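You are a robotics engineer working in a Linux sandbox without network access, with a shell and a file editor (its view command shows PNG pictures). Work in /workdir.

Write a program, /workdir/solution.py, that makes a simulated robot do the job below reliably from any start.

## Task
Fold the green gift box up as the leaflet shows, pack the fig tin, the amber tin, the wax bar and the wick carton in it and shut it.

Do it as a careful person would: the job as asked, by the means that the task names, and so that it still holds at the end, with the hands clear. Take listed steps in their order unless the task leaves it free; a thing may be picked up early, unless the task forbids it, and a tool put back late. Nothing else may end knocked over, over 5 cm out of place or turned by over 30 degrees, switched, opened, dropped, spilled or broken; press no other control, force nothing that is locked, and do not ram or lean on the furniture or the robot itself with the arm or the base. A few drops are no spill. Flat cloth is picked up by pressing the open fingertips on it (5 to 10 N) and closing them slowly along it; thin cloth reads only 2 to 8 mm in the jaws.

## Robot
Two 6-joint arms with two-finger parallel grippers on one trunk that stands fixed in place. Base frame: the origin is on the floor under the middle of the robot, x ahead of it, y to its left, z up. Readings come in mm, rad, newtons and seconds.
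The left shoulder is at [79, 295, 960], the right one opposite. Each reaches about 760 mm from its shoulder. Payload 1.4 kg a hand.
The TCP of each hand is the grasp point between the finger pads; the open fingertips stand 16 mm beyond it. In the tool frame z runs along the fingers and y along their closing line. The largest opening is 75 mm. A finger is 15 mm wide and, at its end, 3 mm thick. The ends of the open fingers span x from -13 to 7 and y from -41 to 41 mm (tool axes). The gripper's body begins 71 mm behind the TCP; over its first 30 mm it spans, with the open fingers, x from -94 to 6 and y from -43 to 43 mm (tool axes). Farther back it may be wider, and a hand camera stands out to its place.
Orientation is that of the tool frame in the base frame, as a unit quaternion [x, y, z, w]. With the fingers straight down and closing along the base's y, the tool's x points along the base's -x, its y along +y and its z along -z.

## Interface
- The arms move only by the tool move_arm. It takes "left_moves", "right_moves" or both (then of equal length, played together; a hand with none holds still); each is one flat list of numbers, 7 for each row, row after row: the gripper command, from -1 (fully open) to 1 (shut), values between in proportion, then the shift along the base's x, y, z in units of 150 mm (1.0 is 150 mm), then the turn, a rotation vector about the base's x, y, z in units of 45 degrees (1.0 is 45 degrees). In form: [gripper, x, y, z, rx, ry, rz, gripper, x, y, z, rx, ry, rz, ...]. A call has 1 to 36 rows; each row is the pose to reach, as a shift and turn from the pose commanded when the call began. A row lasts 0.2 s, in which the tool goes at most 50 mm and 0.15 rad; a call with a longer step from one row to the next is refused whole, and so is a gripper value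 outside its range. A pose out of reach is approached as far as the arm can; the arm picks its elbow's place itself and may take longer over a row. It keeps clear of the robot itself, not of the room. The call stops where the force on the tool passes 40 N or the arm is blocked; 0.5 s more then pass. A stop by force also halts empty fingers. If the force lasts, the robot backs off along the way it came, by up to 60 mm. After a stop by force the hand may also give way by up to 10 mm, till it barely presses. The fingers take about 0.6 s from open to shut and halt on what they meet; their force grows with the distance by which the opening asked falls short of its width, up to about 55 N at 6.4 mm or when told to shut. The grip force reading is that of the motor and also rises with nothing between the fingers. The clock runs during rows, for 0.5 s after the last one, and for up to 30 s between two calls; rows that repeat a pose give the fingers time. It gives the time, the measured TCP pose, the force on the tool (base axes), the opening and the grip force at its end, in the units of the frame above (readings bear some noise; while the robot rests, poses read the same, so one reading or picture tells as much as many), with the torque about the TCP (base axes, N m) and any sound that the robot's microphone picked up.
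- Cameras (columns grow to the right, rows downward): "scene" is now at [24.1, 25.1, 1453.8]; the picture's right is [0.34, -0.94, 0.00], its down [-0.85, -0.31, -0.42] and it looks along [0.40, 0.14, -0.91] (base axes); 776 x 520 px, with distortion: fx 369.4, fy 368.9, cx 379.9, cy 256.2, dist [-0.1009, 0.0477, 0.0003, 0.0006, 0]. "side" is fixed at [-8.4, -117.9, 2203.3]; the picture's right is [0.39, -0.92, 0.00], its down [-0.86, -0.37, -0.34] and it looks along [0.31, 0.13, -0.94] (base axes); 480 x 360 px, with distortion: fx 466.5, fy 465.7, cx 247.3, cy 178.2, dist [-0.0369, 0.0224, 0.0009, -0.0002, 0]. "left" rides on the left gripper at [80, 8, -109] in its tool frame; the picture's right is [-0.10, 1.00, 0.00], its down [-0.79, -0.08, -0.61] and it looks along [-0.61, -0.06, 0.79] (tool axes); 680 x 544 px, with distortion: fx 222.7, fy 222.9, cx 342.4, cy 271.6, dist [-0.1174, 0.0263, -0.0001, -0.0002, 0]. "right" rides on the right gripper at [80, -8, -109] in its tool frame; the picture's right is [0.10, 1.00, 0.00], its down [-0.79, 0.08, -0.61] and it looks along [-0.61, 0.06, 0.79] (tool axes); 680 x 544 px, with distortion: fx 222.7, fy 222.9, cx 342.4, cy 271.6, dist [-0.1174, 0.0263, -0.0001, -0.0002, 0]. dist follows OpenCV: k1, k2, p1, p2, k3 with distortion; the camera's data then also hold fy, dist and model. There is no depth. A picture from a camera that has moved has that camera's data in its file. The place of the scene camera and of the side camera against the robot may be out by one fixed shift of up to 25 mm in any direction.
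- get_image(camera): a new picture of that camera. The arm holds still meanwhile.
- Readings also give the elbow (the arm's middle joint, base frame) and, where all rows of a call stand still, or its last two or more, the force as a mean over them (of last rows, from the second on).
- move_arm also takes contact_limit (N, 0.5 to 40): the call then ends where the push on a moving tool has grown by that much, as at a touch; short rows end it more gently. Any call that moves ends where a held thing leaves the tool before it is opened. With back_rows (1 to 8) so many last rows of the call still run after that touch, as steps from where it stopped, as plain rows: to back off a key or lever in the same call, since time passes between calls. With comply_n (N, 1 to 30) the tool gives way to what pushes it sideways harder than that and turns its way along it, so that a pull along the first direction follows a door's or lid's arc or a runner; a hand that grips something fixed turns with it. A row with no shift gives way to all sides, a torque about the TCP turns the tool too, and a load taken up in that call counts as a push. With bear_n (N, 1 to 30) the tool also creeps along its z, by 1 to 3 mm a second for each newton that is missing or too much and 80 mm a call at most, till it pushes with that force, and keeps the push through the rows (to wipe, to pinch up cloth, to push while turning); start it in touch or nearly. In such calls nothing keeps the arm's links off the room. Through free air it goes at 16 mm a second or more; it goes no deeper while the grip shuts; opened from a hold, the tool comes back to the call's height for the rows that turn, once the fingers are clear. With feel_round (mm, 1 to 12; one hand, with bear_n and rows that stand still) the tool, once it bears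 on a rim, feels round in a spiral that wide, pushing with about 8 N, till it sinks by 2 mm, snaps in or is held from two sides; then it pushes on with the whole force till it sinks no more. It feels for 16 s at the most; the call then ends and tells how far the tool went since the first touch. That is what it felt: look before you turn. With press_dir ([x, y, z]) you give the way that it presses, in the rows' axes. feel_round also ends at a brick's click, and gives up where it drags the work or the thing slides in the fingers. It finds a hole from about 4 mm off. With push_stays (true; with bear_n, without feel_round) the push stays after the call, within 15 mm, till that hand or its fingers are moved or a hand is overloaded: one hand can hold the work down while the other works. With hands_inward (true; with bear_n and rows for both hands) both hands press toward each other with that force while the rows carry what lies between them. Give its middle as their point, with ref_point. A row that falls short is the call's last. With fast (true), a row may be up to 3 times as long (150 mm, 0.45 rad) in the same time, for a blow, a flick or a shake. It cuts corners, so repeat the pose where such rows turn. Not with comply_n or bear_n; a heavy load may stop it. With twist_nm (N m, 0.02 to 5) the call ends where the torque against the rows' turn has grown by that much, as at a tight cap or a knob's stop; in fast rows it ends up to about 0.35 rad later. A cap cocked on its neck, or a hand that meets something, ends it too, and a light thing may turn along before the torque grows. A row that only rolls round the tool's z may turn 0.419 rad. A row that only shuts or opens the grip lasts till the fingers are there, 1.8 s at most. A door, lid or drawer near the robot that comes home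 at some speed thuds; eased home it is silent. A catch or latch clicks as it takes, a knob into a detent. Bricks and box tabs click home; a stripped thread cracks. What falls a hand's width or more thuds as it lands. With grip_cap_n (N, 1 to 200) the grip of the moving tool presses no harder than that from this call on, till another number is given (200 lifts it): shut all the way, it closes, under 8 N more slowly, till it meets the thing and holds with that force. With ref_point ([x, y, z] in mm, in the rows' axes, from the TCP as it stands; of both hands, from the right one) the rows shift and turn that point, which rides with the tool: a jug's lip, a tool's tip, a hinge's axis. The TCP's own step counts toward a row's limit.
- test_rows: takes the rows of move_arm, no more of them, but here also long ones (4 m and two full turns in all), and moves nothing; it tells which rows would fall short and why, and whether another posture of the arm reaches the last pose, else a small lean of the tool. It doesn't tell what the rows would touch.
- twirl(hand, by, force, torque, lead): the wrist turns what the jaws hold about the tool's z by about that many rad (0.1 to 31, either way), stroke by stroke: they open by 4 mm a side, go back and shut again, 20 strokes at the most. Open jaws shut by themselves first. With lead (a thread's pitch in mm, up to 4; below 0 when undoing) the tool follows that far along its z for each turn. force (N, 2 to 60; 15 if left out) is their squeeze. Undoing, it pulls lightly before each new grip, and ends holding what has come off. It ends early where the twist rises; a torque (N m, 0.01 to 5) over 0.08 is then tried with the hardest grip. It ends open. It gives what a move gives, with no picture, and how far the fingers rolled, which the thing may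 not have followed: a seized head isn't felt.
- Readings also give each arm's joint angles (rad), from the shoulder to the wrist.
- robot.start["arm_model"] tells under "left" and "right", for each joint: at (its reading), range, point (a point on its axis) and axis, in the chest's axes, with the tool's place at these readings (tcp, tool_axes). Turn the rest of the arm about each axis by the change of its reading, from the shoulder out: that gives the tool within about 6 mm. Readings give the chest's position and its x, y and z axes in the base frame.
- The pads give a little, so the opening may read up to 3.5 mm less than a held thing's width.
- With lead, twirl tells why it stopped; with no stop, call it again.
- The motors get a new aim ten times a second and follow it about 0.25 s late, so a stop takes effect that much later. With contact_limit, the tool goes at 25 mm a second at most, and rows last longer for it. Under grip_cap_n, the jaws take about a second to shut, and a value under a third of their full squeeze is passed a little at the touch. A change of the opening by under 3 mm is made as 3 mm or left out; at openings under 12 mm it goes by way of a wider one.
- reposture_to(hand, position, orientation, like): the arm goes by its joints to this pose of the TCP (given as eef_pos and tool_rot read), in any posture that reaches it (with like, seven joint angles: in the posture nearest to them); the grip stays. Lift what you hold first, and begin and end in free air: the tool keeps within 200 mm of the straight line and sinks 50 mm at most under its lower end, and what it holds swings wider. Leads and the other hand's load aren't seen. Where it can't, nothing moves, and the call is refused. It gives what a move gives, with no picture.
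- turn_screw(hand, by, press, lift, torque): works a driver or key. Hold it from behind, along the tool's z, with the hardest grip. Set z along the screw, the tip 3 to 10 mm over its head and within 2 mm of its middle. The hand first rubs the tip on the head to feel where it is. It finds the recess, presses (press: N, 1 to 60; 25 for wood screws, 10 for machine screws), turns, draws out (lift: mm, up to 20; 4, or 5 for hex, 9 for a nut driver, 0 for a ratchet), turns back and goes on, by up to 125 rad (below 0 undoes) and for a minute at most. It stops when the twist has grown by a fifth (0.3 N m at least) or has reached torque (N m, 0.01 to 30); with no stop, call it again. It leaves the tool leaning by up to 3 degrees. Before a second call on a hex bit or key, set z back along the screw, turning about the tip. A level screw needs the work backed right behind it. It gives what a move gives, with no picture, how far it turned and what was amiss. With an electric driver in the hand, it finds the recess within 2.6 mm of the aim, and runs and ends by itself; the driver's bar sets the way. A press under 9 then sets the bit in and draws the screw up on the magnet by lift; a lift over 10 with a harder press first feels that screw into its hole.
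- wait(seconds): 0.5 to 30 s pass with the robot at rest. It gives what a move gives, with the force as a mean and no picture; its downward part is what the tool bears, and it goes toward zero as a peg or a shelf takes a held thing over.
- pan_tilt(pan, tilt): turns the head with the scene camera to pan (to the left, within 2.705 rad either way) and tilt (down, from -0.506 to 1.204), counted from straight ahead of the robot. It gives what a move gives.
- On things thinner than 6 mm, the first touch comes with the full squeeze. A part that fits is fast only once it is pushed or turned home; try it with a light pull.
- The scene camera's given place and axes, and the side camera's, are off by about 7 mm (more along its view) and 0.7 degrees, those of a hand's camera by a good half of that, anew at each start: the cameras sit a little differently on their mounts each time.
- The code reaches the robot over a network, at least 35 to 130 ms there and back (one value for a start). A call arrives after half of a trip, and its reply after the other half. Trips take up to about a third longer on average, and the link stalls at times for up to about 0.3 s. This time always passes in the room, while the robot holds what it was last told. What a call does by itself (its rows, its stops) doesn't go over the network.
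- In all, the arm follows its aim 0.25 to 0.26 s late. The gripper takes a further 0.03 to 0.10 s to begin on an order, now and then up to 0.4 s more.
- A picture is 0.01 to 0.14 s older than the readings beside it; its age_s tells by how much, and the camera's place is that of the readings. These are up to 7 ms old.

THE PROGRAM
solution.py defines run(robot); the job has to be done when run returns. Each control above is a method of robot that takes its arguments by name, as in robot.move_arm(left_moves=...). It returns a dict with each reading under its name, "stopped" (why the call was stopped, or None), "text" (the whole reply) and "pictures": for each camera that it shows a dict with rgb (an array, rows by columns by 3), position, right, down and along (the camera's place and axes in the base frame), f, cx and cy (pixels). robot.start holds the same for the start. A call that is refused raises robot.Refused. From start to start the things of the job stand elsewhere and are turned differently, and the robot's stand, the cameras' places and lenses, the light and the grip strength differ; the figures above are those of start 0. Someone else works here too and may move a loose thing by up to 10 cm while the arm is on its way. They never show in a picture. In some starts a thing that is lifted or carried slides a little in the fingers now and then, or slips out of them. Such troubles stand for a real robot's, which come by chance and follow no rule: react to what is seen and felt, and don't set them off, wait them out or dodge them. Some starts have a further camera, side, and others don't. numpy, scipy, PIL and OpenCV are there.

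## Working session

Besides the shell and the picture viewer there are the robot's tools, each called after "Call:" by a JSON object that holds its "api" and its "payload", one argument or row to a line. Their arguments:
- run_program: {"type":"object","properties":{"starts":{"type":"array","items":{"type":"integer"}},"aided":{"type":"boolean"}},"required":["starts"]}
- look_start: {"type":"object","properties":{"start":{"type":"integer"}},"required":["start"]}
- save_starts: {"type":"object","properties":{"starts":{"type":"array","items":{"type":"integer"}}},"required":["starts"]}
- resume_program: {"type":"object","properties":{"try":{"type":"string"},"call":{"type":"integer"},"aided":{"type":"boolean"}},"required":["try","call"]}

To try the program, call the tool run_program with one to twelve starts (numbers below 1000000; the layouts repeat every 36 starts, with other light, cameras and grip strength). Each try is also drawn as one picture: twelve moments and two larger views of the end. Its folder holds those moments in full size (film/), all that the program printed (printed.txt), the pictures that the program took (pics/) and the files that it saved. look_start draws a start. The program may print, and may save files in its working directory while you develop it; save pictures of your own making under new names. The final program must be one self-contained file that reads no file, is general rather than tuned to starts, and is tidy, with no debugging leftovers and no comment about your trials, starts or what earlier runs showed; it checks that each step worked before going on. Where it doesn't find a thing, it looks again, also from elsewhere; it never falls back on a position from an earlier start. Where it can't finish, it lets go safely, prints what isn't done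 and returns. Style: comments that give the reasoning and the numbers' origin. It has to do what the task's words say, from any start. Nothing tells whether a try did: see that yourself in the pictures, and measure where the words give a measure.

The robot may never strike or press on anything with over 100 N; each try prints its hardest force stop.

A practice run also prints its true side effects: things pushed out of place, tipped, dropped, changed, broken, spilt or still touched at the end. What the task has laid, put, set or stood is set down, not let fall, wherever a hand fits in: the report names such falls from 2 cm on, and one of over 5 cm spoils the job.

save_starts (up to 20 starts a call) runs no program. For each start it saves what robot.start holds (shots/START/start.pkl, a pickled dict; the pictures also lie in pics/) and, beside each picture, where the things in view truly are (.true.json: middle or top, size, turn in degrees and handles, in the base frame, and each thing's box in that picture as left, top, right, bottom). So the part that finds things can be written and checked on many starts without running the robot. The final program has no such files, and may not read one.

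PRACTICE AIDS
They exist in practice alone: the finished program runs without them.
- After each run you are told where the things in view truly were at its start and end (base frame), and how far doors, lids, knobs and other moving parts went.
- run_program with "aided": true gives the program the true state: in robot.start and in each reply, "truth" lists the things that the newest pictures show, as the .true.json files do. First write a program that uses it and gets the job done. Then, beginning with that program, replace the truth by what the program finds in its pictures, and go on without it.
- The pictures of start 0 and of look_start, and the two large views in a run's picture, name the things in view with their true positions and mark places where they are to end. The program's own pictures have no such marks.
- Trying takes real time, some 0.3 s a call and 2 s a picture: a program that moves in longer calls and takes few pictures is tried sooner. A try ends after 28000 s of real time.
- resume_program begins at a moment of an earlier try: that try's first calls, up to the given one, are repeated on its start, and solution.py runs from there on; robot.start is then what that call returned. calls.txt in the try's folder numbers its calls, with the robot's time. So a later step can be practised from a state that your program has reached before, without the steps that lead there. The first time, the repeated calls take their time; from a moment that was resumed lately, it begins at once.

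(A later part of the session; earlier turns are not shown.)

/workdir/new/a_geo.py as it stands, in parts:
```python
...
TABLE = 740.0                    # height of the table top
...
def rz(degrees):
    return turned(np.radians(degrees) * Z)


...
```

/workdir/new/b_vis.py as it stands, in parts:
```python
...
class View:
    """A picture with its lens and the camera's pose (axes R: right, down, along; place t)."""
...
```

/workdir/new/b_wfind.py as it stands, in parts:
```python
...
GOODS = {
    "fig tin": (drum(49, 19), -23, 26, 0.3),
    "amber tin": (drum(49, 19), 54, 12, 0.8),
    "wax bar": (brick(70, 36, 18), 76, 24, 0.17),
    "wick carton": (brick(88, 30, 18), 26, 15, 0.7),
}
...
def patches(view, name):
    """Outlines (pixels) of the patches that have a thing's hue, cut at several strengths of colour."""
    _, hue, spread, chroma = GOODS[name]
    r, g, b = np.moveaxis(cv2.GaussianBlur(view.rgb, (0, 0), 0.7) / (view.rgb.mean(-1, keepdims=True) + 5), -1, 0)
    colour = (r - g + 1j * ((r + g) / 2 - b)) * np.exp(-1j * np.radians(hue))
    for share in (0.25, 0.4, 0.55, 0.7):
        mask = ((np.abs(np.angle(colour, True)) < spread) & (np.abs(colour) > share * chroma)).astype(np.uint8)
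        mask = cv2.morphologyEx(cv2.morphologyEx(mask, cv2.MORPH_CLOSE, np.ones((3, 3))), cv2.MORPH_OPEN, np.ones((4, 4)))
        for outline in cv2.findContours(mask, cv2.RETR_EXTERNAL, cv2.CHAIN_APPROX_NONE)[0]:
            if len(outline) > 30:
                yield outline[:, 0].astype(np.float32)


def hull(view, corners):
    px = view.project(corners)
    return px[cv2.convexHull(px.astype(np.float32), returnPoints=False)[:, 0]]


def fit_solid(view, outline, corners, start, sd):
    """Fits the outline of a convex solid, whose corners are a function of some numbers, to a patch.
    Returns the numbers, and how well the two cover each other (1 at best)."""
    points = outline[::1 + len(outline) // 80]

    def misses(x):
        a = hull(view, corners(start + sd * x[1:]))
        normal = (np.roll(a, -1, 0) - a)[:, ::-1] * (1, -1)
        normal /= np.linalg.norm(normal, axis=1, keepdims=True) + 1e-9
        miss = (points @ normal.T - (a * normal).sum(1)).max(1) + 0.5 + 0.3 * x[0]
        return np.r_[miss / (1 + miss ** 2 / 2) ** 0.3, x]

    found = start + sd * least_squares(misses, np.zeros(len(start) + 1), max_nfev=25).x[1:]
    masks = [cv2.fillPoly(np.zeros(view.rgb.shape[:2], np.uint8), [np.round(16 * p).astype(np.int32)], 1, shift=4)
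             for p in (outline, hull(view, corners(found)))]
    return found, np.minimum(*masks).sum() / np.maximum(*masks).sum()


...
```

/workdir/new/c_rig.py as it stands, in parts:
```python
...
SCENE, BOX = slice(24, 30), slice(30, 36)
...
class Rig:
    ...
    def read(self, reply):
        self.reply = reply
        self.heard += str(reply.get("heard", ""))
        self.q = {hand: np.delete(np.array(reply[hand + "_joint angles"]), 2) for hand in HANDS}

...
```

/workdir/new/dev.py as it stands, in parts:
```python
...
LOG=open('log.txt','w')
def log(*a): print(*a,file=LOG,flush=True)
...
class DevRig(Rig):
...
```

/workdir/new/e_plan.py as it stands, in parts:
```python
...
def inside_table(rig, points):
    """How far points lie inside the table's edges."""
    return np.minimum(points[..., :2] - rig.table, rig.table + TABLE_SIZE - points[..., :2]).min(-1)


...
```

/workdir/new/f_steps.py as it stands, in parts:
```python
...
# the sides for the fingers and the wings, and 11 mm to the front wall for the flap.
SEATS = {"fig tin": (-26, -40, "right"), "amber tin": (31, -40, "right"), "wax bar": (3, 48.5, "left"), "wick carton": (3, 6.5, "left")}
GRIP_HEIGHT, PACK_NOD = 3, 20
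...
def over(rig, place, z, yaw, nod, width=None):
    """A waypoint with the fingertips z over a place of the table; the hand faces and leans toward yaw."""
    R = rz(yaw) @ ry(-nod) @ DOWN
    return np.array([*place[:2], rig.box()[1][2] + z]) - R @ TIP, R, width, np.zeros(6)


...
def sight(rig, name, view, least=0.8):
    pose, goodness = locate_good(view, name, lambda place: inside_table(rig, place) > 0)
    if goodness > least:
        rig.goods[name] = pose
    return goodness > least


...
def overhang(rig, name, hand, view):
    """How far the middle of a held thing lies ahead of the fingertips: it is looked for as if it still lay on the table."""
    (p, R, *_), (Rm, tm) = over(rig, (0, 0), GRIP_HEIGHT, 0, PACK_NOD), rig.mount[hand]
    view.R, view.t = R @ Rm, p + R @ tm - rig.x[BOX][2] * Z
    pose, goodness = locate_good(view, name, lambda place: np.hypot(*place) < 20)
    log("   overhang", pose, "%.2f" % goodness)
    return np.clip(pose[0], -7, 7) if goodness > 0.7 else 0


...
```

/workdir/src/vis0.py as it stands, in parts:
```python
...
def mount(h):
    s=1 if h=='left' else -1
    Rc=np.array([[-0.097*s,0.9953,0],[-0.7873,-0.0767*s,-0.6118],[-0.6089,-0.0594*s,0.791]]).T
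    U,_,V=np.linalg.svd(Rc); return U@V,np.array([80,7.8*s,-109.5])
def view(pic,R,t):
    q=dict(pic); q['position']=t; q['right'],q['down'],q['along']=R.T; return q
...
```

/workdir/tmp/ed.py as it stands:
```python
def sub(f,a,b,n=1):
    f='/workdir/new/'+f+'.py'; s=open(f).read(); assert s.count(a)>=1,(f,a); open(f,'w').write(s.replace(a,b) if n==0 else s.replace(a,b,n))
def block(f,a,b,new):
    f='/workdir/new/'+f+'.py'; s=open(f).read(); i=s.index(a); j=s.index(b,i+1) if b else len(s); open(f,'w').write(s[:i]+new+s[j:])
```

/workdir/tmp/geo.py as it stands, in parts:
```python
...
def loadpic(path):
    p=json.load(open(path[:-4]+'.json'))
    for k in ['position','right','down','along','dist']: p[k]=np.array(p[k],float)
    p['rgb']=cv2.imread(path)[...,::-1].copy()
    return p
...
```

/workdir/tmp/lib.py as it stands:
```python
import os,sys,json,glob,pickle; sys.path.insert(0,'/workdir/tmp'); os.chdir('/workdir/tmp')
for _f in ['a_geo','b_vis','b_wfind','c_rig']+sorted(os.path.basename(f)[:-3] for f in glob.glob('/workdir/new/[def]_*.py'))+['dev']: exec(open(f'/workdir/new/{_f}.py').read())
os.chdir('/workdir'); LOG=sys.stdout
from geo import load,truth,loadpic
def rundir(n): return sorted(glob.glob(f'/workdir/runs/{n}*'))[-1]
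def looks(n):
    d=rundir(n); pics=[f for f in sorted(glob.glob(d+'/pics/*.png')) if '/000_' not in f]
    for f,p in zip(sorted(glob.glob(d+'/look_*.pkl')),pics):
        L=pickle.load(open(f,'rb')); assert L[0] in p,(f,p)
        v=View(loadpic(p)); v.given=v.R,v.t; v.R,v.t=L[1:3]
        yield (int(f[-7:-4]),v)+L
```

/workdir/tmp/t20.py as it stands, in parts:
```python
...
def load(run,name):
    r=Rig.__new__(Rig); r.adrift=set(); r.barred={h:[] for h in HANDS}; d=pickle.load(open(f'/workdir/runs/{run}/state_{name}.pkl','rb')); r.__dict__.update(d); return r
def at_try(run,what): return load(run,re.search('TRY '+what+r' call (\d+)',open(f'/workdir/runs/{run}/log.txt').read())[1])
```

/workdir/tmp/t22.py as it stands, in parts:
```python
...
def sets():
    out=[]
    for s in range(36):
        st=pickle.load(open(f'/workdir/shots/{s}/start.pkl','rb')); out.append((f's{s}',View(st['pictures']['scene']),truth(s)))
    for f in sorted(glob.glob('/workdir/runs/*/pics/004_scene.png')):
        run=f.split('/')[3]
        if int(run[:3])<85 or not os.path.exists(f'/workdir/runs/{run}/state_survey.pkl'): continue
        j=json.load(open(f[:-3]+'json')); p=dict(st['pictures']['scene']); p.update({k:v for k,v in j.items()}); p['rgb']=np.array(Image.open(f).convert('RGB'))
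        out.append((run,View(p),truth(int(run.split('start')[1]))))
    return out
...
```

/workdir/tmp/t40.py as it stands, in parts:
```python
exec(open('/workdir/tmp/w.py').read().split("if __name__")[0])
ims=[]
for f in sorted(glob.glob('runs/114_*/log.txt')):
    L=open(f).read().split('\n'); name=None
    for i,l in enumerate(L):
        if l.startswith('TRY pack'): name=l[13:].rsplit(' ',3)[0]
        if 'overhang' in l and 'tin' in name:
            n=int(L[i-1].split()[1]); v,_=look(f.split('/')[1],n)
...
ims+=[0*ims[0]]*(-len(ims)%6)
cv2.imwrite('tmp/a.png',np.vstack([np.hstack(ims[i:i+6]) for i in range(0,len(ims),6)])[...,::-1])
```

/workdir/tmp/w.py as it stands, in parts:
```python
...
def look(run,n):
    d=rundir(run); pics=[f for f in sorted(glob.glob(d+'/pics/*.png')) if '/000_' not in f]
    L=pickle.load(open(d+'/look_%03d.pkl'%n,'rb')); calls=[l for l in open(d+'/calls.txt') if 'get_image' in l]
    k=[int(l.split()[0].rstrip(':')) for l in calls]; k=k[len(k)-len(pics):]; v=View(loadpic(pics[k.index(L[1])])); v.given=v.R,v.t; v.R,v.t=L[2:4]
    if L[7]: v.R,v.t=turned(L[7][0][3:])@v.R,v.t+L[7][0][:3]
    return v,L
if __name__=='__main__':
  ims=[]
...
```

```bash
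cd /workdir; cat > tmp/p.py <<'E'
import sys; sys.path.insert(0,'tmp')
from ed import *
block('b_wfind','def fit_solid','XXXX','') if 0 else None
s=open('new/b_wfind.py').read()
i=s.index('def fit_solid')
s=s[:i]+'''def outside(polygon, points):
    """How far points lie outside a convex polygon; negative inside it."""
    normal = (np.roll(polygon, -1, 0) - polygon)[:, ::-1] * (1, -1)
    normal /= np.linalg.norm(normal, axis=1, keepdims=True) + 1e-9
    return (points @ normal.T - (polygon * normal).sum(1)).max(1)


def on_level(view, pixels, z):
    """Where the rays of pixels meet a level plane."""
    rays = view.rays(pixels)
    return view.t[:2] + rays[:, :2] * ((z - view.t[2]) / np.minimum(rays[:, 2:], -1e-3))


def fit_good(view, outline, shape, start, glare):
    """Fits the outline of a thing that lies flat to a patch; with glare, the patch lacks its top.
    Returns its x, y and yaw, and how well the two cover each other (1 at best)."""
    points, doubt = outline[::1 + len(outline) // 80], np.array([20, 20, 30])

    def outlines(pose):
        corners = shape @ rz(pose[2]).T + (*pose[:2], TABLE + shape[:, 2].max())
        return hull(view, corners), *([hull(view, corners[shape[:, 2] > 0])] if glare else [])

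    def misses(x):
        whole, *top = (outside(polygon, points) for polygon in outlines(start + doubt * x[1:]))
        # A patch ends half a pixel inside the true outline, give or take x[0].
        miss = np.maximum(whole, -top[0] if top else whole) + 0.5 + 0.3 * x[0]
        return np.r_[miss / (1 + miss ** 2 / 2) ** 0.3, x]

    def area(*polygons):
        return cv2.fillPoly(np.zeros(view.rgb.shape[:2], np.uint8), [np.round(16 * p).astype(np.int32) for p in polygons], 1, shift=4)

    if not 0.5 < area(outline).sum() / (area(*outlines(start)).sum() + 1) < 1.5:
        return None, 0
    pose = start + doubt * least_squares(misses, np.zeros(4), max_nfev=25).x[1:]
    masks = area(outline), area(*outlines(pose))
    return pose, np.minimum(*masks).sum() / np.maximum(*masks).sum()


def locate_good(view, name, allowed):
    """A thing that lies flat, with its middle at an allowed place: its x, y, yaw and the goodness of the fit."""
    shape, fits = GOODS[name][0], [(None, 0)]
    for outline in patches(view, name):
        middle, (a, b), yaw = cv2.minAreaRect(on_level(view, outline, TABLE + shape[:, 2].max()).astype(np.float32))
        if max(a, b) < 200 and allowed(np.array(middle)):
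            # A tin's lid mirrors the window and then has no colour; its wall tells enough only from close by.
            for glare in {False, "tin" in name and len(outline) > 100}:
                fits.append(fit_good(view, outline, shape, np.array([*middle, yaw + 90 * (a < b)]), glare))
    return max(fits, key=lambda fit: fit[1])

'''
open('new/b_wfind.py','w').write(s)
sub('f_steps','''    pose, goodness = locate_good(view, name, lambda place: np.hypot(*place) < 20)
    log("   overhang", pose, "%.2f" % goodness)
    return np.clip(pose[0], -7, 7) if goodness > 0.7 else 0''','''    pose, goodness = locate_good(view, name, lambda place: np.hypot(*place) < 30)
    log("   overhang", pose, "%.2f" % goodness)
    return np.clip(pose[0], -7, 7) if goodness > 0.7 else 2''')
E
python tmp/p.py; cat tmp/ed.py; cat > tmp/t41.py <<'E'
exec(open('/workdir/tmp/w.py').read().split("if __name__")[0])
import time
def pic(run,n):
    d=rundir(run); pics=[f for f in sorted(glob.glob(d+'/pics/*.png')) if '/000_' not in f]
    k=[int(l.split()[0].rstrip(':')) for l in open(d+'/calls.txt') if 'get_image' in l]; k=k[len(k)-len(pics):]
    f=pics[k.index(n)]; v=View(loadpic(f)); v.given=v.R,v.t; return f,v
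if __name__=='__main__':
 for f in sorted(glob.glob('runs/114_*/log.txt')):
    L=open(f).read().split('\n'); run=f.split('/')[1]; rig=DevRig.__new__(DevRig); rig.__dict__.update(pickle.load(open(f'runs/{run}/state_survey.pkl','rb')))
    out=[]
    for i,l in enumerate(L):
        if l.startswith('TRY pack'): name=l[13:].rsplit(' ',3)[0]
        if 'overhang' in l:
            n=int(L[i-1].split()[1]); _,v=pic(run,n); LOG=open('/dev/null','w'); hand=SEATS[name][2]
            (p, R, *_), (Rm, tm) = over(rig, (0, 0), GRIP_HEIGHT, 0, PACK_NOD), rig.mount[hand]
            v.R, v.t = R @ Rm, p + R @ tm - rig.x[BOX][2] * Z
            pose,q=locate_good(v,name,lambda place: np.hypot(*place) < 30)
            out.append('%s: %s -> %s %.2f'%(name[:3],l[12:].split()[0]+' '+l[-4:],pose[:2] if pose is not None else None,q))
    print(run,' | '.join(out))
    out=[]
    for l in L:
        m=re.match(r'\s+sight (\d+) (\w+ \w+) ([\d.]+) (\[.*?\])?',l)
        if m and int(m[1])>22:
            fn,v=pic(run,int(m[1]))
            if 'scene' in fn: continue
            hand='left' if 'left' in fn else 'right'
            t=time.time(); pose,q=locate_good(v,m[2],lambda place: inside_table(rig,place)>-20)
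            if abs(q-float(m[3]))>0.07: out.append('%s %s %s %s-> %s %.2f (%.1fs)'%(m[1],m[2][:3],m[3],m[4],pose[:2] if pose is not None else None,q,time.time()-t))
    print('    ',' | '.join(out))
E
python tmp/t41.py
```

```text
def sub(f,a,b,n=1):
    f='/workdir/new/'+f+'.py'; s=open(f).read(); assert s.count(a)>=1,(f,a); open(f,'w').write(s.replace(a,b) if n==0 else s.replace(a,b,n))
def block(f,a,b,new):
    f='/workdir/new/'+f+'.py'; s=open(f).read(); i=s.index(a); j=s.index(b,i+1) if b else len(s); open(f,'w').write(s[:i]+new+s[j:])
114_start11 fig: [5 0.61 -> [5 1] 0.61 | amb: [4 0.89 -> [4 1] 0.89 | wax: [2 0.93 -> [2 1] 0.93 | wic: [3 0.97 -> [3 1] 0.97
     
114_start12 fig: [6 0.93 -> [6 2] 0.93 | amb: [3 0.93 -> [3 1] 0.93 | wax: [4 0.93 -> [4 1] 0.93 | wic: [-2 0.93 -> [-2 1] 0.93
     
114_start13 fig: [2 0.65 -> [2 1] 0.65 | amb: [5 0.90 -> [5 1] 0.90 | wax: [-3 0.91 -> [-3 1] 0.91 | wic: [0 0.94 -> [0 1] 0.94
     
114_start15 fig: None 0.00 -> [6 2] 0.85 | amb: None 0.00 -> [3 2] 0.86 | wax: [4 0.85 -> [3 -1] 0.86 | wic: [2 0.94 -> [2 1] 0.94
     317 fig 0.00 None-> [283 123] 0.75 (0.2s)
114_start17 fig: None 0.00 -> [-15 -0] 0.00 | amb: [1 0.77 -> [1 1] 0.77 | wax: [0 0.95 -> [0 1] 0.95 | wic: [-1 0.97 -> [-1 1] 0.97
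     
114_start19 fig: None 0.00 -> [5 2] 0.83 | amb: [5 0.59 -> [7 2] 0.78 | wax: [3 0.94 -> [3 1] 0.94 | wic: [1 0.97 -> [1 1] 0.97
     
114_start20 fig: [6 0.53 -> [7 1] 0.82 | amb: [2 0.53 -> [4 2] 0.80 | wax: [-1 0.93 -> [-1 1] 0.93 | wic: [-0 0.93 -> [-0 1] 0.93
     
114_start21 
     390 fig 0.56 [244 -222 44]-> [234 -219] 0.64 (0.1s) | 431 fig 0.55 [259 -281 28]-> [251 -275] 0.73 (0.1s) | 437 fig 0.55 [259 -282 42]-> [249 -276] 0.65 (0.1s) | 449 fig 0.55 [259 -282 58]-> [250 -275] 0.63 (0.1s)
114_start22 fig: None 0.00 -> [4 2] 0.88 | amb: [8 0.41 -> [9 1] 0.73 | wax: [5 0.96 -> [5 1] 0.96 | wic: [4 0.96 -> [4 1] 0.96
     315 fig 0.95 [538 -324 13]-> [520 -338] 0.87 (0.1s)
114_start23 fig: None 0.00 -> [-14 0] 0.03 | amb: [5 0.55 -> [8 1] 0.71 | wax: [1 0.95 -> [1 1] 0.95 | wic: [3 0.98 -> [3 1] 0.98
     
```

```bash
cd /workdir; cat > tmp/t42.py <<'E'
exec(open('/workdir/tmp/t41.py').read().split("if __name__=='__main__':\n for f")[0])
ims=[]
def ov(run):
    L=open(f'runs/{run}/log.txt').read().split('\n')
    return next(int(L[i-1].split()[1]) for i,l in enumerate(L) if 'overhang' in l)
for run,n in [(r,ov(r)) for r in ('114_start11','114_start13','114_start17','114_start23')]+[('114_start21',390),('114_start21',437)]:
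    _,v=pic(run,n); y0,x0=(190,262) if run!='114_start21' else (280,262)
    im=cv2.resize(np.clip(v.rgb*min(2.5,170/v.light),0,255).astype(np.uint8),None,fx=3,fy=3)
    for k,o in enumerate(patches(v,'fig tin')): cv2.polylines(im,[(o*3+1).astype(np.int32)],True,[(255,0,0),(0,255,0),(0,255,255),(255,255,0)][k%4],1)
    ims.append(im[3*y0:3*y0+420,3*x0+30:3*x0+450][::-1,::-1])
cv2.imwrite('tmp/a.png',np.vstack([np.hstack(ims[i:i+3]) for i in range(0,len(ims),3)])[...,::-1])
E
python tmp/t42.py
```

```text
(no output)
```

View /workdir/tmp/a.png

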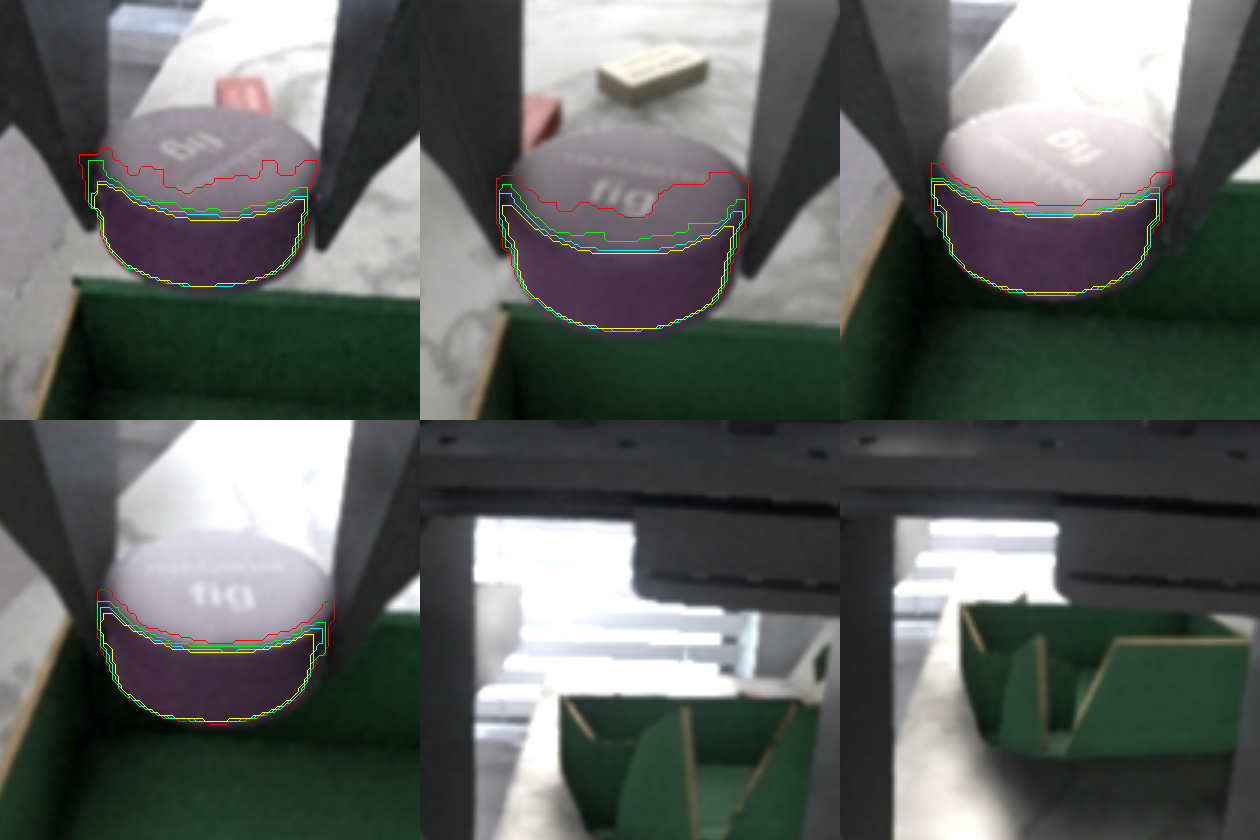

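```bash
cd /workdir; cat > tmp/p.py <<'E'
import sys; sys.path.insert(0,'tmp')
from ed import *
sub('b_wfind','''            # A tin's lid mirrors the window and then has no colour; its wall tells enough only from close by.
            for glare in {False, "tin" in name and len(outline) > 100}:
                fits.append(fit_good(view, outline, shape, np.array([*middle, yaw + 90 * (a < b)]), glare))
''','''            fits.append(fit_good(view, outline, shape, np.array([*middle, yaw + 90 * (a < b)]), False))
            # A tin's lid may mirror the window and then has no colour; from close by, its wall tells enough.
            # The foot of that wall lies one radius nearer to the camera than the middle.
            if "tin" in name and len(outline) > 70:
                foot, away = on_level(view, outline, TABLE), (middle - view.t[:2]) / np.linalg.norm(middle - view.t[:2])
                middle = middle + away * (((foot - middle) @ away).min() + shape[:, 0].max())
                fits.append(fit_good(view, outline, shape, np.array([*middle, 0]), True))
''')
E
python tmp/p.py; python tmp/t41.py
```

```text
114_start11 fig: [5 0.61 -> [7 1] 0.87 | amb: [4 0.89 -> [4 1] 0.89 | wax: [2 0.93 -> [2 1] 0.93 | wic: [3 0.97 -> [3 1] 0.97
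     
114_start12 fig: [6 0.93 -> [6 2] 0.93 | amb: [3 0.93 -> [3 1] 0.93 | wax: [4 0.93 -> [4 1] 0.93 | wic: [-2 0.93 -> [-2 1] 0.93
     
114_start13 fig: [2 0.65 -> [4 1] 0.88 | amb: [5 0.90 -> [5 1] 0.90 | wax: [-3 0.91 -> [-3 1] 0.91 | wic: [0 0.94 -> [0 1] 0.94
     
114_start15 fig: None 0.00 -> [6 2] 0.85 | amb: None 0.00 -> [3 2] 0.87 | wax: [4 0.85 -> [3 -1] 0.86 | wic: [2 0.94 -> [2 1] 0.94
     317 fig 0.00 None-> [283 123] 0.75 (0.2s)
114_start17 fig: None 0.00 -> [7 2] 0.89 | amb: [1 0.77 -> [4 2] 0.84 | wax: [0 0.95 -> [0 1] 0.95 | wic: [-1 0.97 -> [-1 1] 0.97
     
114_start19 fig: None 0.00 -> [5 1] 0.87 | amb: [5 0.59 -> [5 2] 0.87 | wax: [3 0.94 -> [3 1] 0.94 | wic: [1 0.97 -> [1 1] 0.97
     
114_start20 fig: [6 0.53 -> [6 1] 0.84 | amb: [2 0.53 -> [3 2] 0.87 | wax: [-1 0.93 -> [-1 1] 0.93 | wic: [-0 0.93 -> [-0 1] 0.93
     
114_start21 
     390 fig 0.56 [244 -222 44]-> [234 -219] 0.64 (0.1s) | 431 fig 0.55 [259 -281 28]-> [251 -275] 0.75 (0.1s) | 437 fig 0.55 [259 -282 42]-> [250 -276] 0.65 (0.1s) | 443 fig 0.56 [258 -282 43]-> [251 -275] 0.73 (0.1s) | 449 fig 0.55 [259 -282 58]-> [250 -275] 0.70 (0.1s)
114_start22 fig: None 0.00 -> [4 2] 0.87 | amb: [8 0.41 -> [8 2] 0.86 | wax: [5 0.96 -> [5 1] 0.96 | wic: [4 0.96 -> [4 1] 0.96
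     315 fig 0.95 [538 -324 13]-> [520 -338] 0.87 (0.1s)
114_start23 fig: None 0.00 -> [4 2] 0.89 | amb: [5 0.55 -> [6 1] 0.89 | wax: [1 0.95 -> [1 1] 0.95 | wic: [3 0.98 -> [3 1] 0.98
     
```

```bash
cd /workdir; cat > tmp/t42.py <<'E'
exec(open('/workdir/tmp/t41.py').read().split("if __name__=='__main__':\n for f")[0])
ims=[]
for run,n in [('114_start21',390),('114_start21',437),('114_start21',431)]:
    _,v=pic(run,n); y0,x0=(130,262)
    im=cv2.resize(np.clip(v.rgb*min(2.5,170/v.light),0,255).astype(np.uint8),None,fx=3,fy=3)
    for k,o in enumerate(patches(v,'fig tin')): cv2.polylines(im,[(o*3+1).astype(np.int32)],True,[(255,0,0),(0,255,0),(0,255,255),(255,255,0)][k%4],1)
    ims.append(im[3*y0:3*y0+420,3*x0+30:3*x0+450][::-1,::-1])
cv2.imwrite('tmp/a.png',np.vstack([np.hstack(ims[i:i+3]) for i in range(0,len(ims),3)])[...,::-1])
E
python tmp/t42.py
```

```text
(no output)
```

View /workdir/tmp/a.png

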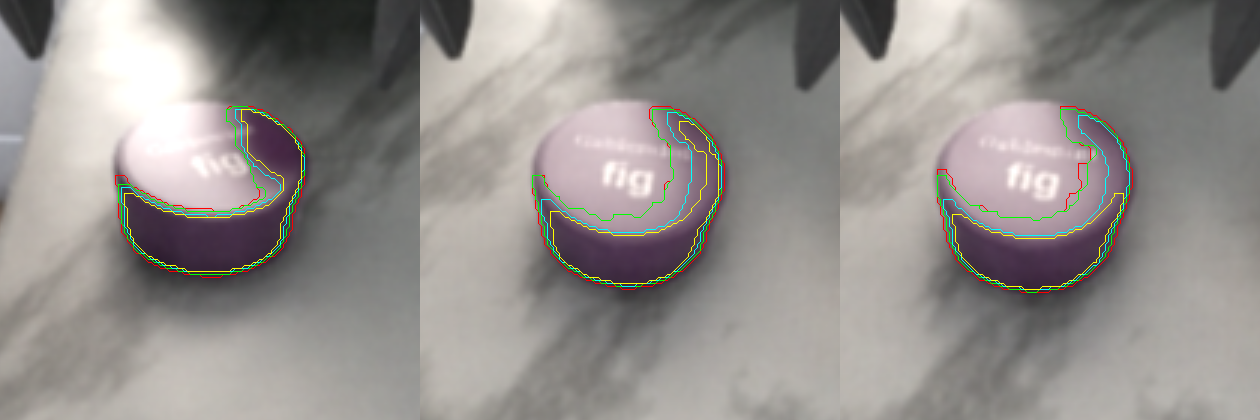

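```bash
cd /workdir; cat > tmp/p.py <<'E'
import sys; sys.path.insert(0,'tmp')
from ed import *
block('b_wfind','def fit_good','def locate_good','''def fit_good(view, outline, shape, start, glare):
    """Fits the outline of a thing that lies flat to a patch; with glare, its top may lack from the patch
    in part or whole. Returns its x, y and yaw, and how well the two cover each other (1 at best)."""
    points, doubt = outline[::1 + len(outline) // 80], np.array([20, 20, 30])

    def outlines(pose):
        corners = shape @ rz(pose[2]).T + (*pose[:2], TABLE + shape[:, 2].max())
        return hull(view, corners), hull(view, corners[shape[:, 2] > 0])

    def misses(x):
        # A patch ends half a pixel inside the true outline, give or take x[0].
        whole, top = outlines(start + doubt * x[1:])
        miss = outside(whole, points) + 0.5 + 0.3 * x[0]
        if glare:
            miss = np.maximum(miss, np.minimum(0.5 - outside(top, points), 0))
        return np.r_[miss / (1 + miss ** 2 / 2) ** 0.3, x]

    def areas(pose):
        patch, whole, top = (cv2.fillPoly(np.zeros(view.rgb.shape[:2], np.uint8), [np.round(16 * p).astype(np.int32)], 1, shift=4) > 0
                             for p in (outline, *outlines(pose)))
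        return (patch & ~top, whole & ~top) if glare else (patch, whole)

    patch, thing = areas(start)
    if not 0.5 < patch.sum() / (thing.sum() + 1) < 1.5:
        return None, 0
    pose = start + doubt * least_squares(misses, np.zeros(4), max_nfev=25).x[1:]
    patch, thing = areas(pose)
    return pose, (patch & thing).sum() / ((patch | thing).sum() + 1)


''')
sub('f_steps','"fig tin": (-26, -40, "right"), "amber tin": (31, -40, "right")','"fig tin": (-28, -40, "right"), "amber tin": (28.5, -40, "right")')
E
python tmp/p.py; sed -i 's/>0.07/>0.04/' tmp/t41.py; python tmp/t41.py
```

```text
114_start11 fig: [5 0.61 -> [6 2] 0.95 | amb: [4 0.89 -> [4 2] 0.94 | wax: [2 0.93 -> [2 1] 0.93 | wic: [3 0.97 -> [3 1] 0.97
     114 amb 0.94 [550 -138 -3]-> [587 -134] 0.89 (0.1s) | 123 amb 0.94 [549 -145 177]-> [587 -141] 0.88 (0.2s)
114_start12 fig: [6 0.93 -> [7 2] 0.94 | amb: [3 0.93 -> [4 2] 0.93 | wax: [4 0.93 -> [4 1] 0.93 | wic: [-2 0.93 -> [-2 1] 0.93
     316 amb 0.65 [326 -10 189]-> [184 -118] 0.81 (0.3s)
114_start13 fig: [2 0.65 -> [3 1] 0.95 | amb: [5 0.90 -> [6 2] 0.93 | wax: [-3 0.91 -> [-3 1] 0.91 | wic: [0 0.94 -> [0 1] 0.94
     337 amb 0.63 [316 -15 130]-> [158 -114] 0.74 (0.2s)
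114_start15 fig: None 0.00 -> [6 2] 0.90 | amb: None 0.00 -> [2 2] 0.95 | wax: [4 0.85 -> [3 -1] 0.86 | wic: [2 0.94 -> [2 1] 0.94
     33 wic 0.97 [363 362 166]-> [392 359] 0.92 (0.1s) | 317 fig 0.00 None-> [283 121] 0.84 (0.2s) | 357 wic 0.96 [364 362 166]-> [394 359] 0.91 (0.1s) | 367 wic 0.90 [328 46 92]-> [343 19] 0.85 (0.1s)
114_start17 fig: None 0.00 -> [6 2] 0.96 | amb: [1 0.77 -> [3 1] 0.95 | wax: [0 0.95 -> [0 1] 0.95 | wic: [-1 0.97 -> [-1 1] 0.97
     71 fig 0.80 [307 -132 69]-> [305 -119] 0.95 (0.2s)
114_start19 fig: None 0.00 -> [4 2] 0.94 | amb: [5 0.59 -> [5 2] 0.95 | wax: [3 0.94 -> [3 1] 0.94 | wic: [1 0.97 -> [1 1] 0.97
     383 wax 0.89 [410 4 93]-> [422 -34] 0.93 (0.1s)
114_start20 fig: [6 0.53 -> [6 1] 0.93 | amb: [2 0.53 -> [3 2] 0.93 | wax: [-1 0.93 -> [-1 1] 0.93 | wic: [-0 0.93 -> [-0 1] 0.93
     
114_start21 
     390 fig 0.56 [244 -222 44]-> [235 -220] 0.92 (0.2s) | 397 fig 0.73 [241 -224 104]-> [234 -215] 0.96 (0.2s) | 410 fig 0.89 [302 -244 60]-> [293 -237] 0.94 (0.2s) | 431 fig 0.55 [259 -281 28]-> [252 -276] 0.93 (0.1s) | 437 fig 0.55 [259 -282 42]-> [251 -277] 0.92 (0.1s) | 443 fig 0.56 [258 -282 43]-> [252 -277] 0.93 (0.1s) | 449 fig 0.55 [259 -282 58]-> [251 -277] 0.91 (0.1s)
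114_start22 fig: None 0.00 -> [4 2] 0.94 | amb: [8 0.41 -> [7 2] 0.93 | wax: [5 0.96 -> [5 1] 0.96 | wic: [4 0.96 -> [4 1] 0.96
     315 fig 0.95 [538 -324 13]-> [521 -338] 0.90 (0.1s) | 327 amb 0.98 [319 -324 49]-> [307 -329] 0.93 (0.1s)
114_start23 fig: None 0.00 -> [4 2] 0.94 | amb: [5 0.55 -> [5 1] 0.95 | wax: [1 0.95 -> [1 1] 0.95 | wic: [3 0.98 -> [3 1] 0.98
     60 fig 0.93 [309 -167 51]-> [320 -162] 0.97 (0.1s)
```

```bash
cd /workdir; cat > tmp/t42.py <<'E'
exec(open('/workdir/tmp/t41.py').read().split("if __name__=='__main__':\n for f")[0])
ims=[]
for run,n in [('114_start12',316),('114_start13',337)]:
    _,v=pic(run,n); rig=DevRig.__new__(DevRig); rig.__dict__.update(pickle.load(open(f'runs/{run}/state_survey.pkl','rb')))
    im=np.clip(v.rgb*min(2.5,170/v.light),0,255).astype(np.uint8).copy()
    for k,o in enumerate(patches(v,'amber tin')): cv2.polylines(im,[(o).astype(np.int32)],True,(0,255,255),1)
    pose,q=locate_good(v,'amber tin',lambda place: inside_table(rig,place)>-20); print(pose,q,rig.table)
    cv2.polylines(im,[hull(v,GOODS['amber tin'][0]+(*pose[:2],TABLE+9.5)).astype(np.int32)],True,(255,0,0),1)
    ims.append(im[::-1,::-1])
cv2.imwrite('tmp/a.png',np.hstack(ims)[...,::-1])
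E
python tmp/t42.py
```

```text
[184 -118 38] 0.8093883357041252 [188 -408]
[158 -114 26] 0.7433406455656534 [184 -400]
```

View /workdir/tmp/a.png

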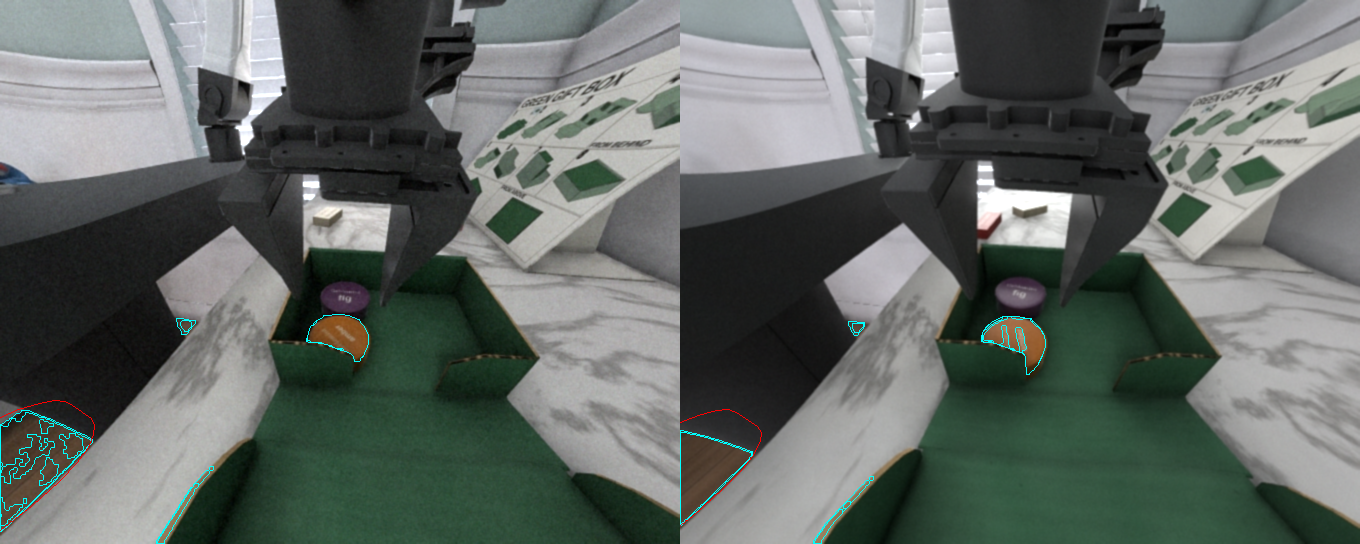

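```bash
cd /workdir; cat > tmp/p.py <<'E'
import sys; sys.path.insert(0,'tmp')
from ed import *
sub('b_wfind','''            if len(outline) > 30:
''','''            if len(outline) > 30 and outline.min() > 0 and (outline.max(0) + 1 < mask.shape[::-1]).all():
''')
sub('f_steps','lambda place: inside_table(rig, place) > 0)','lambda place: inside_table(rig, place) > 8)')
E
python tmp/p.py; for f in runs/11[24]_*/log.txt runs/109_*/log.txt; do grep -B1 "=> shut the lid" $f | grep look | head -1 | sed 's/.*off [^]]*]//' | cut -c1-90; done; awk '/TRY fold and lock the front wall 0/,/TRY fold and lock the front wall 2/' runs/114_start21/log.txt | sed 's/ w0.0 g[34].//; s/^ \. //' | cut -c1-125
```

```text
 2.5 bw=86(88) rw=90(102) f=90(86) l=93(94) lw=90(96) OFF
 -0.8 lw=99(96) f=68(85) l=94(94) bw=86(88) rw=95(94) OFF
 -1.4 bw=86(88) l=92(92) rw=94(94) lw=99(96) f=69(87) OFF
 -1.9 bw=85(88) lw=97(95) rw=95(94) f=57(85) l=92(95) OFF
 -1.1 l=91(95) lw=97(94) f=57(85) rw=96(94) bw=86(88) OFF
 0.5 f=90(87) lw=90(96) l=93(93) bw=85(88) rw=90(94) OFF
 -1.7 rw=98(96) f=57(86) lw=98(97) bw=86(88) l=92(94) OFF
 0.4 f=68(85) lw=99(96) l=93(94) bw=86(88) rw=96(93) OFF
 0.7 lw=100(96) rw=95(95) bw=84(87) l=87(85) f=74(92) OFF
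 -1.5 f=90(86) bw=86(88) lw=90(97) rw=90(94) l=92(94) OFF
 1.7 lw=99(95) rw=97(94) f=55(86) bw=87(89) l=91(94) OFF
 -1.4 rw=96(94) l=93(95) lw=99(95) f=69(84) bw=85(88) OFF
 2.1 lw=98(95) rw=96(94) l=92(94) f=58(86) bw=86(88) OFF
 -0.2 l=93(93) f=90(87) lw=90(97) rw=90(95) bw=85(88) OFF
 0.8 rw=93(95) bw=85(88) f=53(85) l=92(94) lw=96(96) OFF
 -1.7 lw=97(96) l=93(95) rw=110(98) f=70(85) bw=86(88) OFF
 -0.4 f=90(87) l=92(93) bw=86(88) rw=90(95) lw=90(96) 
 -2.0 lw=90(95) f=90(86) bw=87(88) l=92(94) rw=90(94) OFF
 -1.2 l=92(94) lw=90(95) rw=90(95) f=90(86) bw=86(88) 
 1.9 rw=90(94) l=93(94) lw=90(95) bw=86(88) f=90(85) 
TRY fold and lock the front wall 0 call 158
159  r [22 -104 82] is [24 -104 80] F [2 1 2] w40.0 g0  
   look 160 r  175/181 [1 3 -1] box [382 37] -89 off [13 -7 -2] -1.6  
161  r [22 -92 25] is [24 -93 25] F [-0 0 1] w40.0 g0  
162  r [22 -92 25] is [23 -92 25] F [-1 -0 2] w1.6 g54  BOX[366 44 741 -87 0]
163  r [22 -84 26] is [21 -81 28] F [0 -3 2] w1.6 g54  rs=92 BOX[372 46 743 -88 1]
164  l [-181 -60 25] is [-182 -63 21] F [-0 -0 1]  
165  l [-177 -60 7] is [-177 -66 4] F [-0 -1 1]  
   look 166 l  216/231 [0 -3 -1] box [386 38] -89 off [14 -8 -4] -1.3 tilt 1  
167  r [26 -84 48] is [28 -85 45] F [-2 2 -1] w1.6 g54  bw=2 BOX[370 41 759 -88 6]
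168  l [-146 -60 4] is [-149 -59 3] F [-3 -2 1]  fw=2 BOX[370 35 757 -89 5]
169  r [22 -84 26] is [30 -84 23] F [6 -2 19] w1.9 g54  bw=0 fw=11 iw=8 wt=9 BOX[375 36 741 -89 0]
169  l [-140 -60 5] is [-144 -56 1] F [-5 3 0]  
   look 170 l  224/246 [-5 -2 1] box [386 32] -90 off [11 -4 -2] -0.9 iw=9(8) fw=11(11) wt=8(9) 
171  l [-128 -60 3] is [-131 -61 3] F [-4 -2 2]  fw=14 iw=15 wt=21
172  l [-118 -60 3] is [-116 -61 5] F [-5 1 0]  fw=12 wt=40
173  l [-107 -60 3] is [-112 -61 2] F [-7 1 1]  iw=13 wt=48
174  l [-89 -60 27] is [-89 -61 29] F [-5 1 -0]  fw=55 iw=1 wt=22
175  l [-84 -60 33] is [-82 -61 33] F [-3 -0 -4]  fw=64
176  l [-78 -60 35] is [-79 -62 34] F [-4 -0 -2]  fw=70
177  l [-71 -60 36] is [-71 -61 35] F [-4 -1 -2]  fw=83
178  l [-67 -60 36] is [-66 -61 36] F [-4 -0 -1]  fw=90
179  l [-67 -60 36] is [-67 -61 36] F [-3 -0 -1]  
180  l [-70 -60 60] is [-68 -61 61] F [-0 3 -1]  fw=86
181  l [-79 -60 65] is [-72 -62 68] F [1 -1 -2] w33.5 g0  wt=23
182  l [-74 -60 60] is [-71 -61 63] F [-1 0 3] w38.4 g0  wt=27
183  l [-70 -60 55] is [-70 -61 56] F [-2 1 3] w41.5 g0  fw=89 iw=3 wt=29
184  l [-68 -60 50] is [-67 -63 52] F [-2 -1 4] w41.5 g1  fw=91 iw=5 wt=36
185  l [-66 -60 47] is [-65 -62 50] F [-2 -1 6] w37.8 g1  wt=42
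186  l [-63 -60 44] is [-63 -61 47] F [-3 -1 7] w37.8 g2  iw=9 wt=53
187  l [-61 -60 41] is [-61 -62 42] F [-3 1 7] w35.0 g2  iw=10 wt=66
188  l [-60 -60 41] is [-60 -61 44] F [-4 0 5] w30.4 g1  iw=13 wt=70
189  l [-59 -60 39] is [-59 -62 42] F [-4 -1 11] w27.6 g1  iw=21 wt=72
190  l [-58 -60 38] is [-59 -61 42] F [-6 1 14] w24.5 g4  iw=25 wt=74
    STOP 191 row 3 (left hand): the held thing left the tool; the comman
192  l [-58 -60 36] is [-61 -61 33] F [-3 2 10] w20.8 g6  iw=45 lfe=90 wt=94 BOX[377 37 741 -88 0]
    STOP 193 row 4 (left hand): the held thing left the tool; the comman
194  l [-59 -60 36] is [-61 -61 34] F [-2 -2 9] w16.1 g52  fw=89 iw=52 rfe=90 wt=98
195  l [-59 -60 36] is [-62 -61 35] F [-2 0 5] w15.2 g16  iw=53
196  l [-52 -60 12] is [-53 -61 12] F [-3 -3 3] w29.1 g2  
197  l [-55 -50 11] is [-55 -55 8] F [-2 -3 2] w28.2 g1  fw=90 iw=67 wt=90
198  l [-59 -50 11] is [-60 -54 9] F [2 3 0] w19.8 g9  TIP [-48.1 3.5] [90.6 81.1 85.0]
    STOP 199 row 3 (left hand): the held thing left the tool; the comman
200  l [-61 -50 14] is [-64 -53 8] F [3 3 -1] w12.7 g2  TIP [-56.1 3.4] [89.6 72.2 103.2] BOX[378 39 741 -88 0]
201  l [-64 -50 14] is [-65 -53 10] F [-4 -4 -1] w13.3 g6  TIP [-56.4 3.4] [89.6 72.1 103.7]
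    STOP 202 row 5 (right hand): the force on the tool passed its limit 
202  l [-66 -50 14] is [-67 -53 10] F [-4 -4 -0] w12.7 g2 ['stops so far: 1, the hardest at 40 N', 'stopped in row 5 (right h
BLOCKED stopped in row 5 (right hand): the force on the tool passed its limit at 40 N (the readings are from after the stop);
203  l [-67 -53 10] is [-70 -54 11] F [-0 0 0] w74.7 g0 ['stops so far: 1, the hardest at 40 N'] fw=86 iw=73 wt=67
204  r [22 -79 25] is [22 -80 25] F [1 -1 0] w29.4 g0 ['stops so far: 1, the hardest at 40 N'] rs=90
205  l [-192 -27 117] is [-192 -28 117] F [-0 3 -1] w74.7 g0 ['stops so far: 1, the hardest at 40 N'] fw=52 iw=60 wt=56 BOX[3
206  r [257 -28 117] is [257 -31 115] F [-0 -3 0] w29.4 g0 ['stops so far: 1, the hardest at 40 N'] 
   look 207 s  383/404  box [390 35] -90 off [11 -6 -2] -0.8 iw=61(60) fw=50(52) lfe=94(89) wt=57(56) OFF
  => fold and lock the front wall False | wt=56 fw=52 iw=60 lfe=89 rs=90 rfe=90 ls=90 rbe=91 lbe=92
TRY fold and lock the front wall 1 call 207
208  r [22 -85 84] is [23 -88 80] F [1 0 0] w38.8 g0 ['stops so far: 1, the hardest at 40 N'] 
   look 209 r  155/192 [1 -2 -0] box [391 35] -90 off [12 -6 -2] -1.0 lfe=94(89) OFF
210  r [22 -86 26] is [24 -89 22] F [-1 1 1] w38.8 g0 ['stops so far: 1, the hardest at 40 N'] 
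211  r [22 -86 26] is [24 -89 21] F [-1 1 1] w1.6 g54 ['stops so far: 1, the hardest at 40 N'] rs=92 BOX[374 41 741 -89 0]
212  r [22 -84 26] is [22 -84 26] F [2 -4 2] w1.6 g53 ['stops so far: 1, the hardest at 40 N'] BOX[378 42 743 -90 1]
213  l [-181 -60 25] is [-181 -62 25] F [0 0 1] ['stops so far: 1, the hardest at 40 N'] 
214  l [-177 -60 7] is [-177 -64 7] F [-0 0 1] ['stops so far: 1, the hardest at 40 N'] 
   look 215 l  266/289 [-0 -4 -0] box [393 34] -91 off [15 -8 -4] -1.8 tilt 1  
216  r [22 -84 26] is [25 -84 20] F [1 -2 14] w1.6 g54 ['stops so far: 1, the hardest at 40 N'] BOX[381 42 741 -89 0]
216  l [-140 -60 5] is [-140 -66 2] F [-0 -0 1] ['stops so far: 1, the hardest at 40 N'] 
   look 217 l  244/255 [2 2 0] box [394 37] -90 off [13 -5 -2] -0.8 iw=59(60) fw=53(52) lfe=94(89) wt=56(56) OFF
218  l [-69 -60 34] is [-67 -62 34] F [-0 1 -0] w64.8 g0 ['stops so far: 1, the hardest at 40 N'] 
219  l [-63 -60 43] is [-54 -60 49] F [-1 1 -3] w64.8 g1 ['stops so far: 1, the hardest at 40 N'] fw=64
220  l [-56 -60 48] is [-54 -60 49] F [-1 0 -3] w64.8 g0 ['stops so far: 1, the hardest at 40 N'] 
221  l [-48 -60 51] is [-50 -59 50] F [-2 -0 -2] w64.8 g0 ['stops so far: 1, the hardest at 40 N'] fw=71
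222  l [-42 -60 52] is [-44 -60 51] F [-3 -0 -2] w64.8 g1 ['stops so far: 1, the hardest at 40 N'] fw=83
223  l [-39 -60 52] is [-41 -60 52] F [-4 -3 -1] w64.8 g1 ['stops so far: 1, the hardest at 40 N'] fw=89
224  l [-47 -60 46] is [-48 -60 45] F [-2 -0 3] w45.0 g1 ['stops so far: 1, the hardest at 40 N'] fw=90
225  l [-48 -60 38] is [-48 -60 38] F [-4 -2 1] w38.1 g1 ['stops so far: 1, the hardest at 40 N'] 
226  l [-49 -60 31] is [-50 -61 33] F [-5 -3 2] w31.9 g1 ['stops so far: 1, the hardest at 40 N'] iw=64 wt=62
227  l [-50 -60 20] is [-50 -61 26] F [-4 -2 3] w28.5 g1 ['stops so far: 1, the hardest at 40 N'] iw=75 wt=66
228  l [-55 -50 11] is [-54 -57 9] F [-2 -3 2] w28.5 g1 ['stops so far: 1, the hardest at 40 N'] TIP [-40.9 7.5] [90.1 68.3 8
229  l [-59 -50 11] is [-60 -55 7] F [3 2 -1] w18.9 g1 ['stops so far: 1, the hardest at 40 N'] TIP [-51.0 4.2] [90.0 69.8 99
230  l [-61 -50 14] is [-62 -55 6] F [2 1 -0] w13.0 g0 ['stops so far: 1, the hardest at 40 N'] TIP [-55.6 3.4] [89.5 72.2 10
231  l [-64 -50 14] is [-63 -54 11] F [-3 -4 -1] w12.7 g1 ['stops so far: 1, the hardest at 40 N'] TIP [-57.6 3.3] [89.7 71.3
232  l [-66 -50 14] is [-65 -53 12] F [-3 -4 0] w12.7 g2 ['stops so far: 1, the hardest at 40 N'] TIP [-59.2 3.2] [89.8 72.0 
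233  l [-66 -50 14] is [-66 -53 12] F [-2 -2 1] w13.6 g6 ['stops so far: 1, the hardest at 40 N'] TIP [-60.0 3.2] [89.8 72.1 
234  l [-66 -50 14] is [-66 -49 11] F [-2 1 1] w13.9 g12 ['stops so far: 1, the hardest at 40 N'] TIP [-60.1 3.2] [90.0 71.9 
235  l [-67 -50 11] is [-66 -49 11] F [-3 0 8] w13.6 g12 ['stops so far: 1, the hardest at 40 N'] TIP [-60.1 3.2] [90.0 71.7 
236  l [-67 -50 9] is [-65 -48 11] F [-2 2 14] w13.6 g12 ['stops so far: 1, the hardest at 40 N'] TIP [-60.1 3.2] [90.1 71.6 
237  l [-67 -50 8] is [-66 -49 7] F [-2 2 16] w13.9 g12 ['stops so far: 1, the hardest at 40 N'] TIP [-60.1 3.2] [90.1 71.5 1
    STOP 238 row 7 (left hand): the held thing left the tool; the comman
239  l [-67 -50 7] is [-65 -48 6] F [-4 -3 7] w12.4 g6 ['stops so far: 1, the hardest at 40 N'] TIP [-60.0 3.3] [90.0 71.1 10
240  l [-65 -51 4] is [-65 -48 5] F [2 4 5] w11.5 g0 ['stops so far: 1, the hardest at 40 N'] TIP [-59.9 3.3] [89.9 71.1 108.
241  l [-62 -51 4] is [-65 -48 4] F [2 4 3] w11.5 g0 ['stops so far: 1, the hardest at 40 N'] TIP [-60.0 3.3] [89.9 71.2 108.
242  l [-58 -50 8] is [-58 -51 6] F [-1 -2 0] w20.5 g0 ['stops so far: 1, the hardest at 40 N'] TIP [-49.9 4.6] [88.9 71.6 96
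243  l [-62 55 70] is [-63 54 66] F [2 4 0] ['stops so far: 1, the hardest at 40 N'] fw=52 iw=64 wt=52 BOX[386 41 741 -90 0]
   look 244 l  181/199 [-0 -9 -1] box [398 38] -91 off [12 -3 -2] -0.8 iw=65(64) fw=53(52) wt=55(52) 
245  l [-186 -42 117] is [-186 -42 116] F [1 4 -1] ['stops so far: 1, the hardest at 40 N'] 
246  r [22 -86 26] is [21 -86 25] F [-2 1 -2] w1.6 g54 ['stops so far: 1, the hardest at 40 N'] rs=89 BOX[385 46 743 -90 1]
247  r [22 -86 84] is [24 -88 80] F [-0 1 -2] w39.7 g0 ['stops so far: 1, the hardest at 40 N'] BOX[386 46 741 -90 0]
248  r [263 -36 117] is [264 -37 113] F [-0 -2 -0] w39.7 g0 ['stops so far: 1, the hardest at 40 N'] 
   look 249 s  385/403  box [398 40] -91 off [12 -6 -2] -0.8 iw=59(64) fw=49(52) wt=58(52) OFF
  => fold and lock the front wall False | wt=52 fw=52 iw=64 lfe=89 rs=89 rfe=90 ls=90 rbe=91 lbe=92
TRY fold and lock the front wall 2 call 249
```

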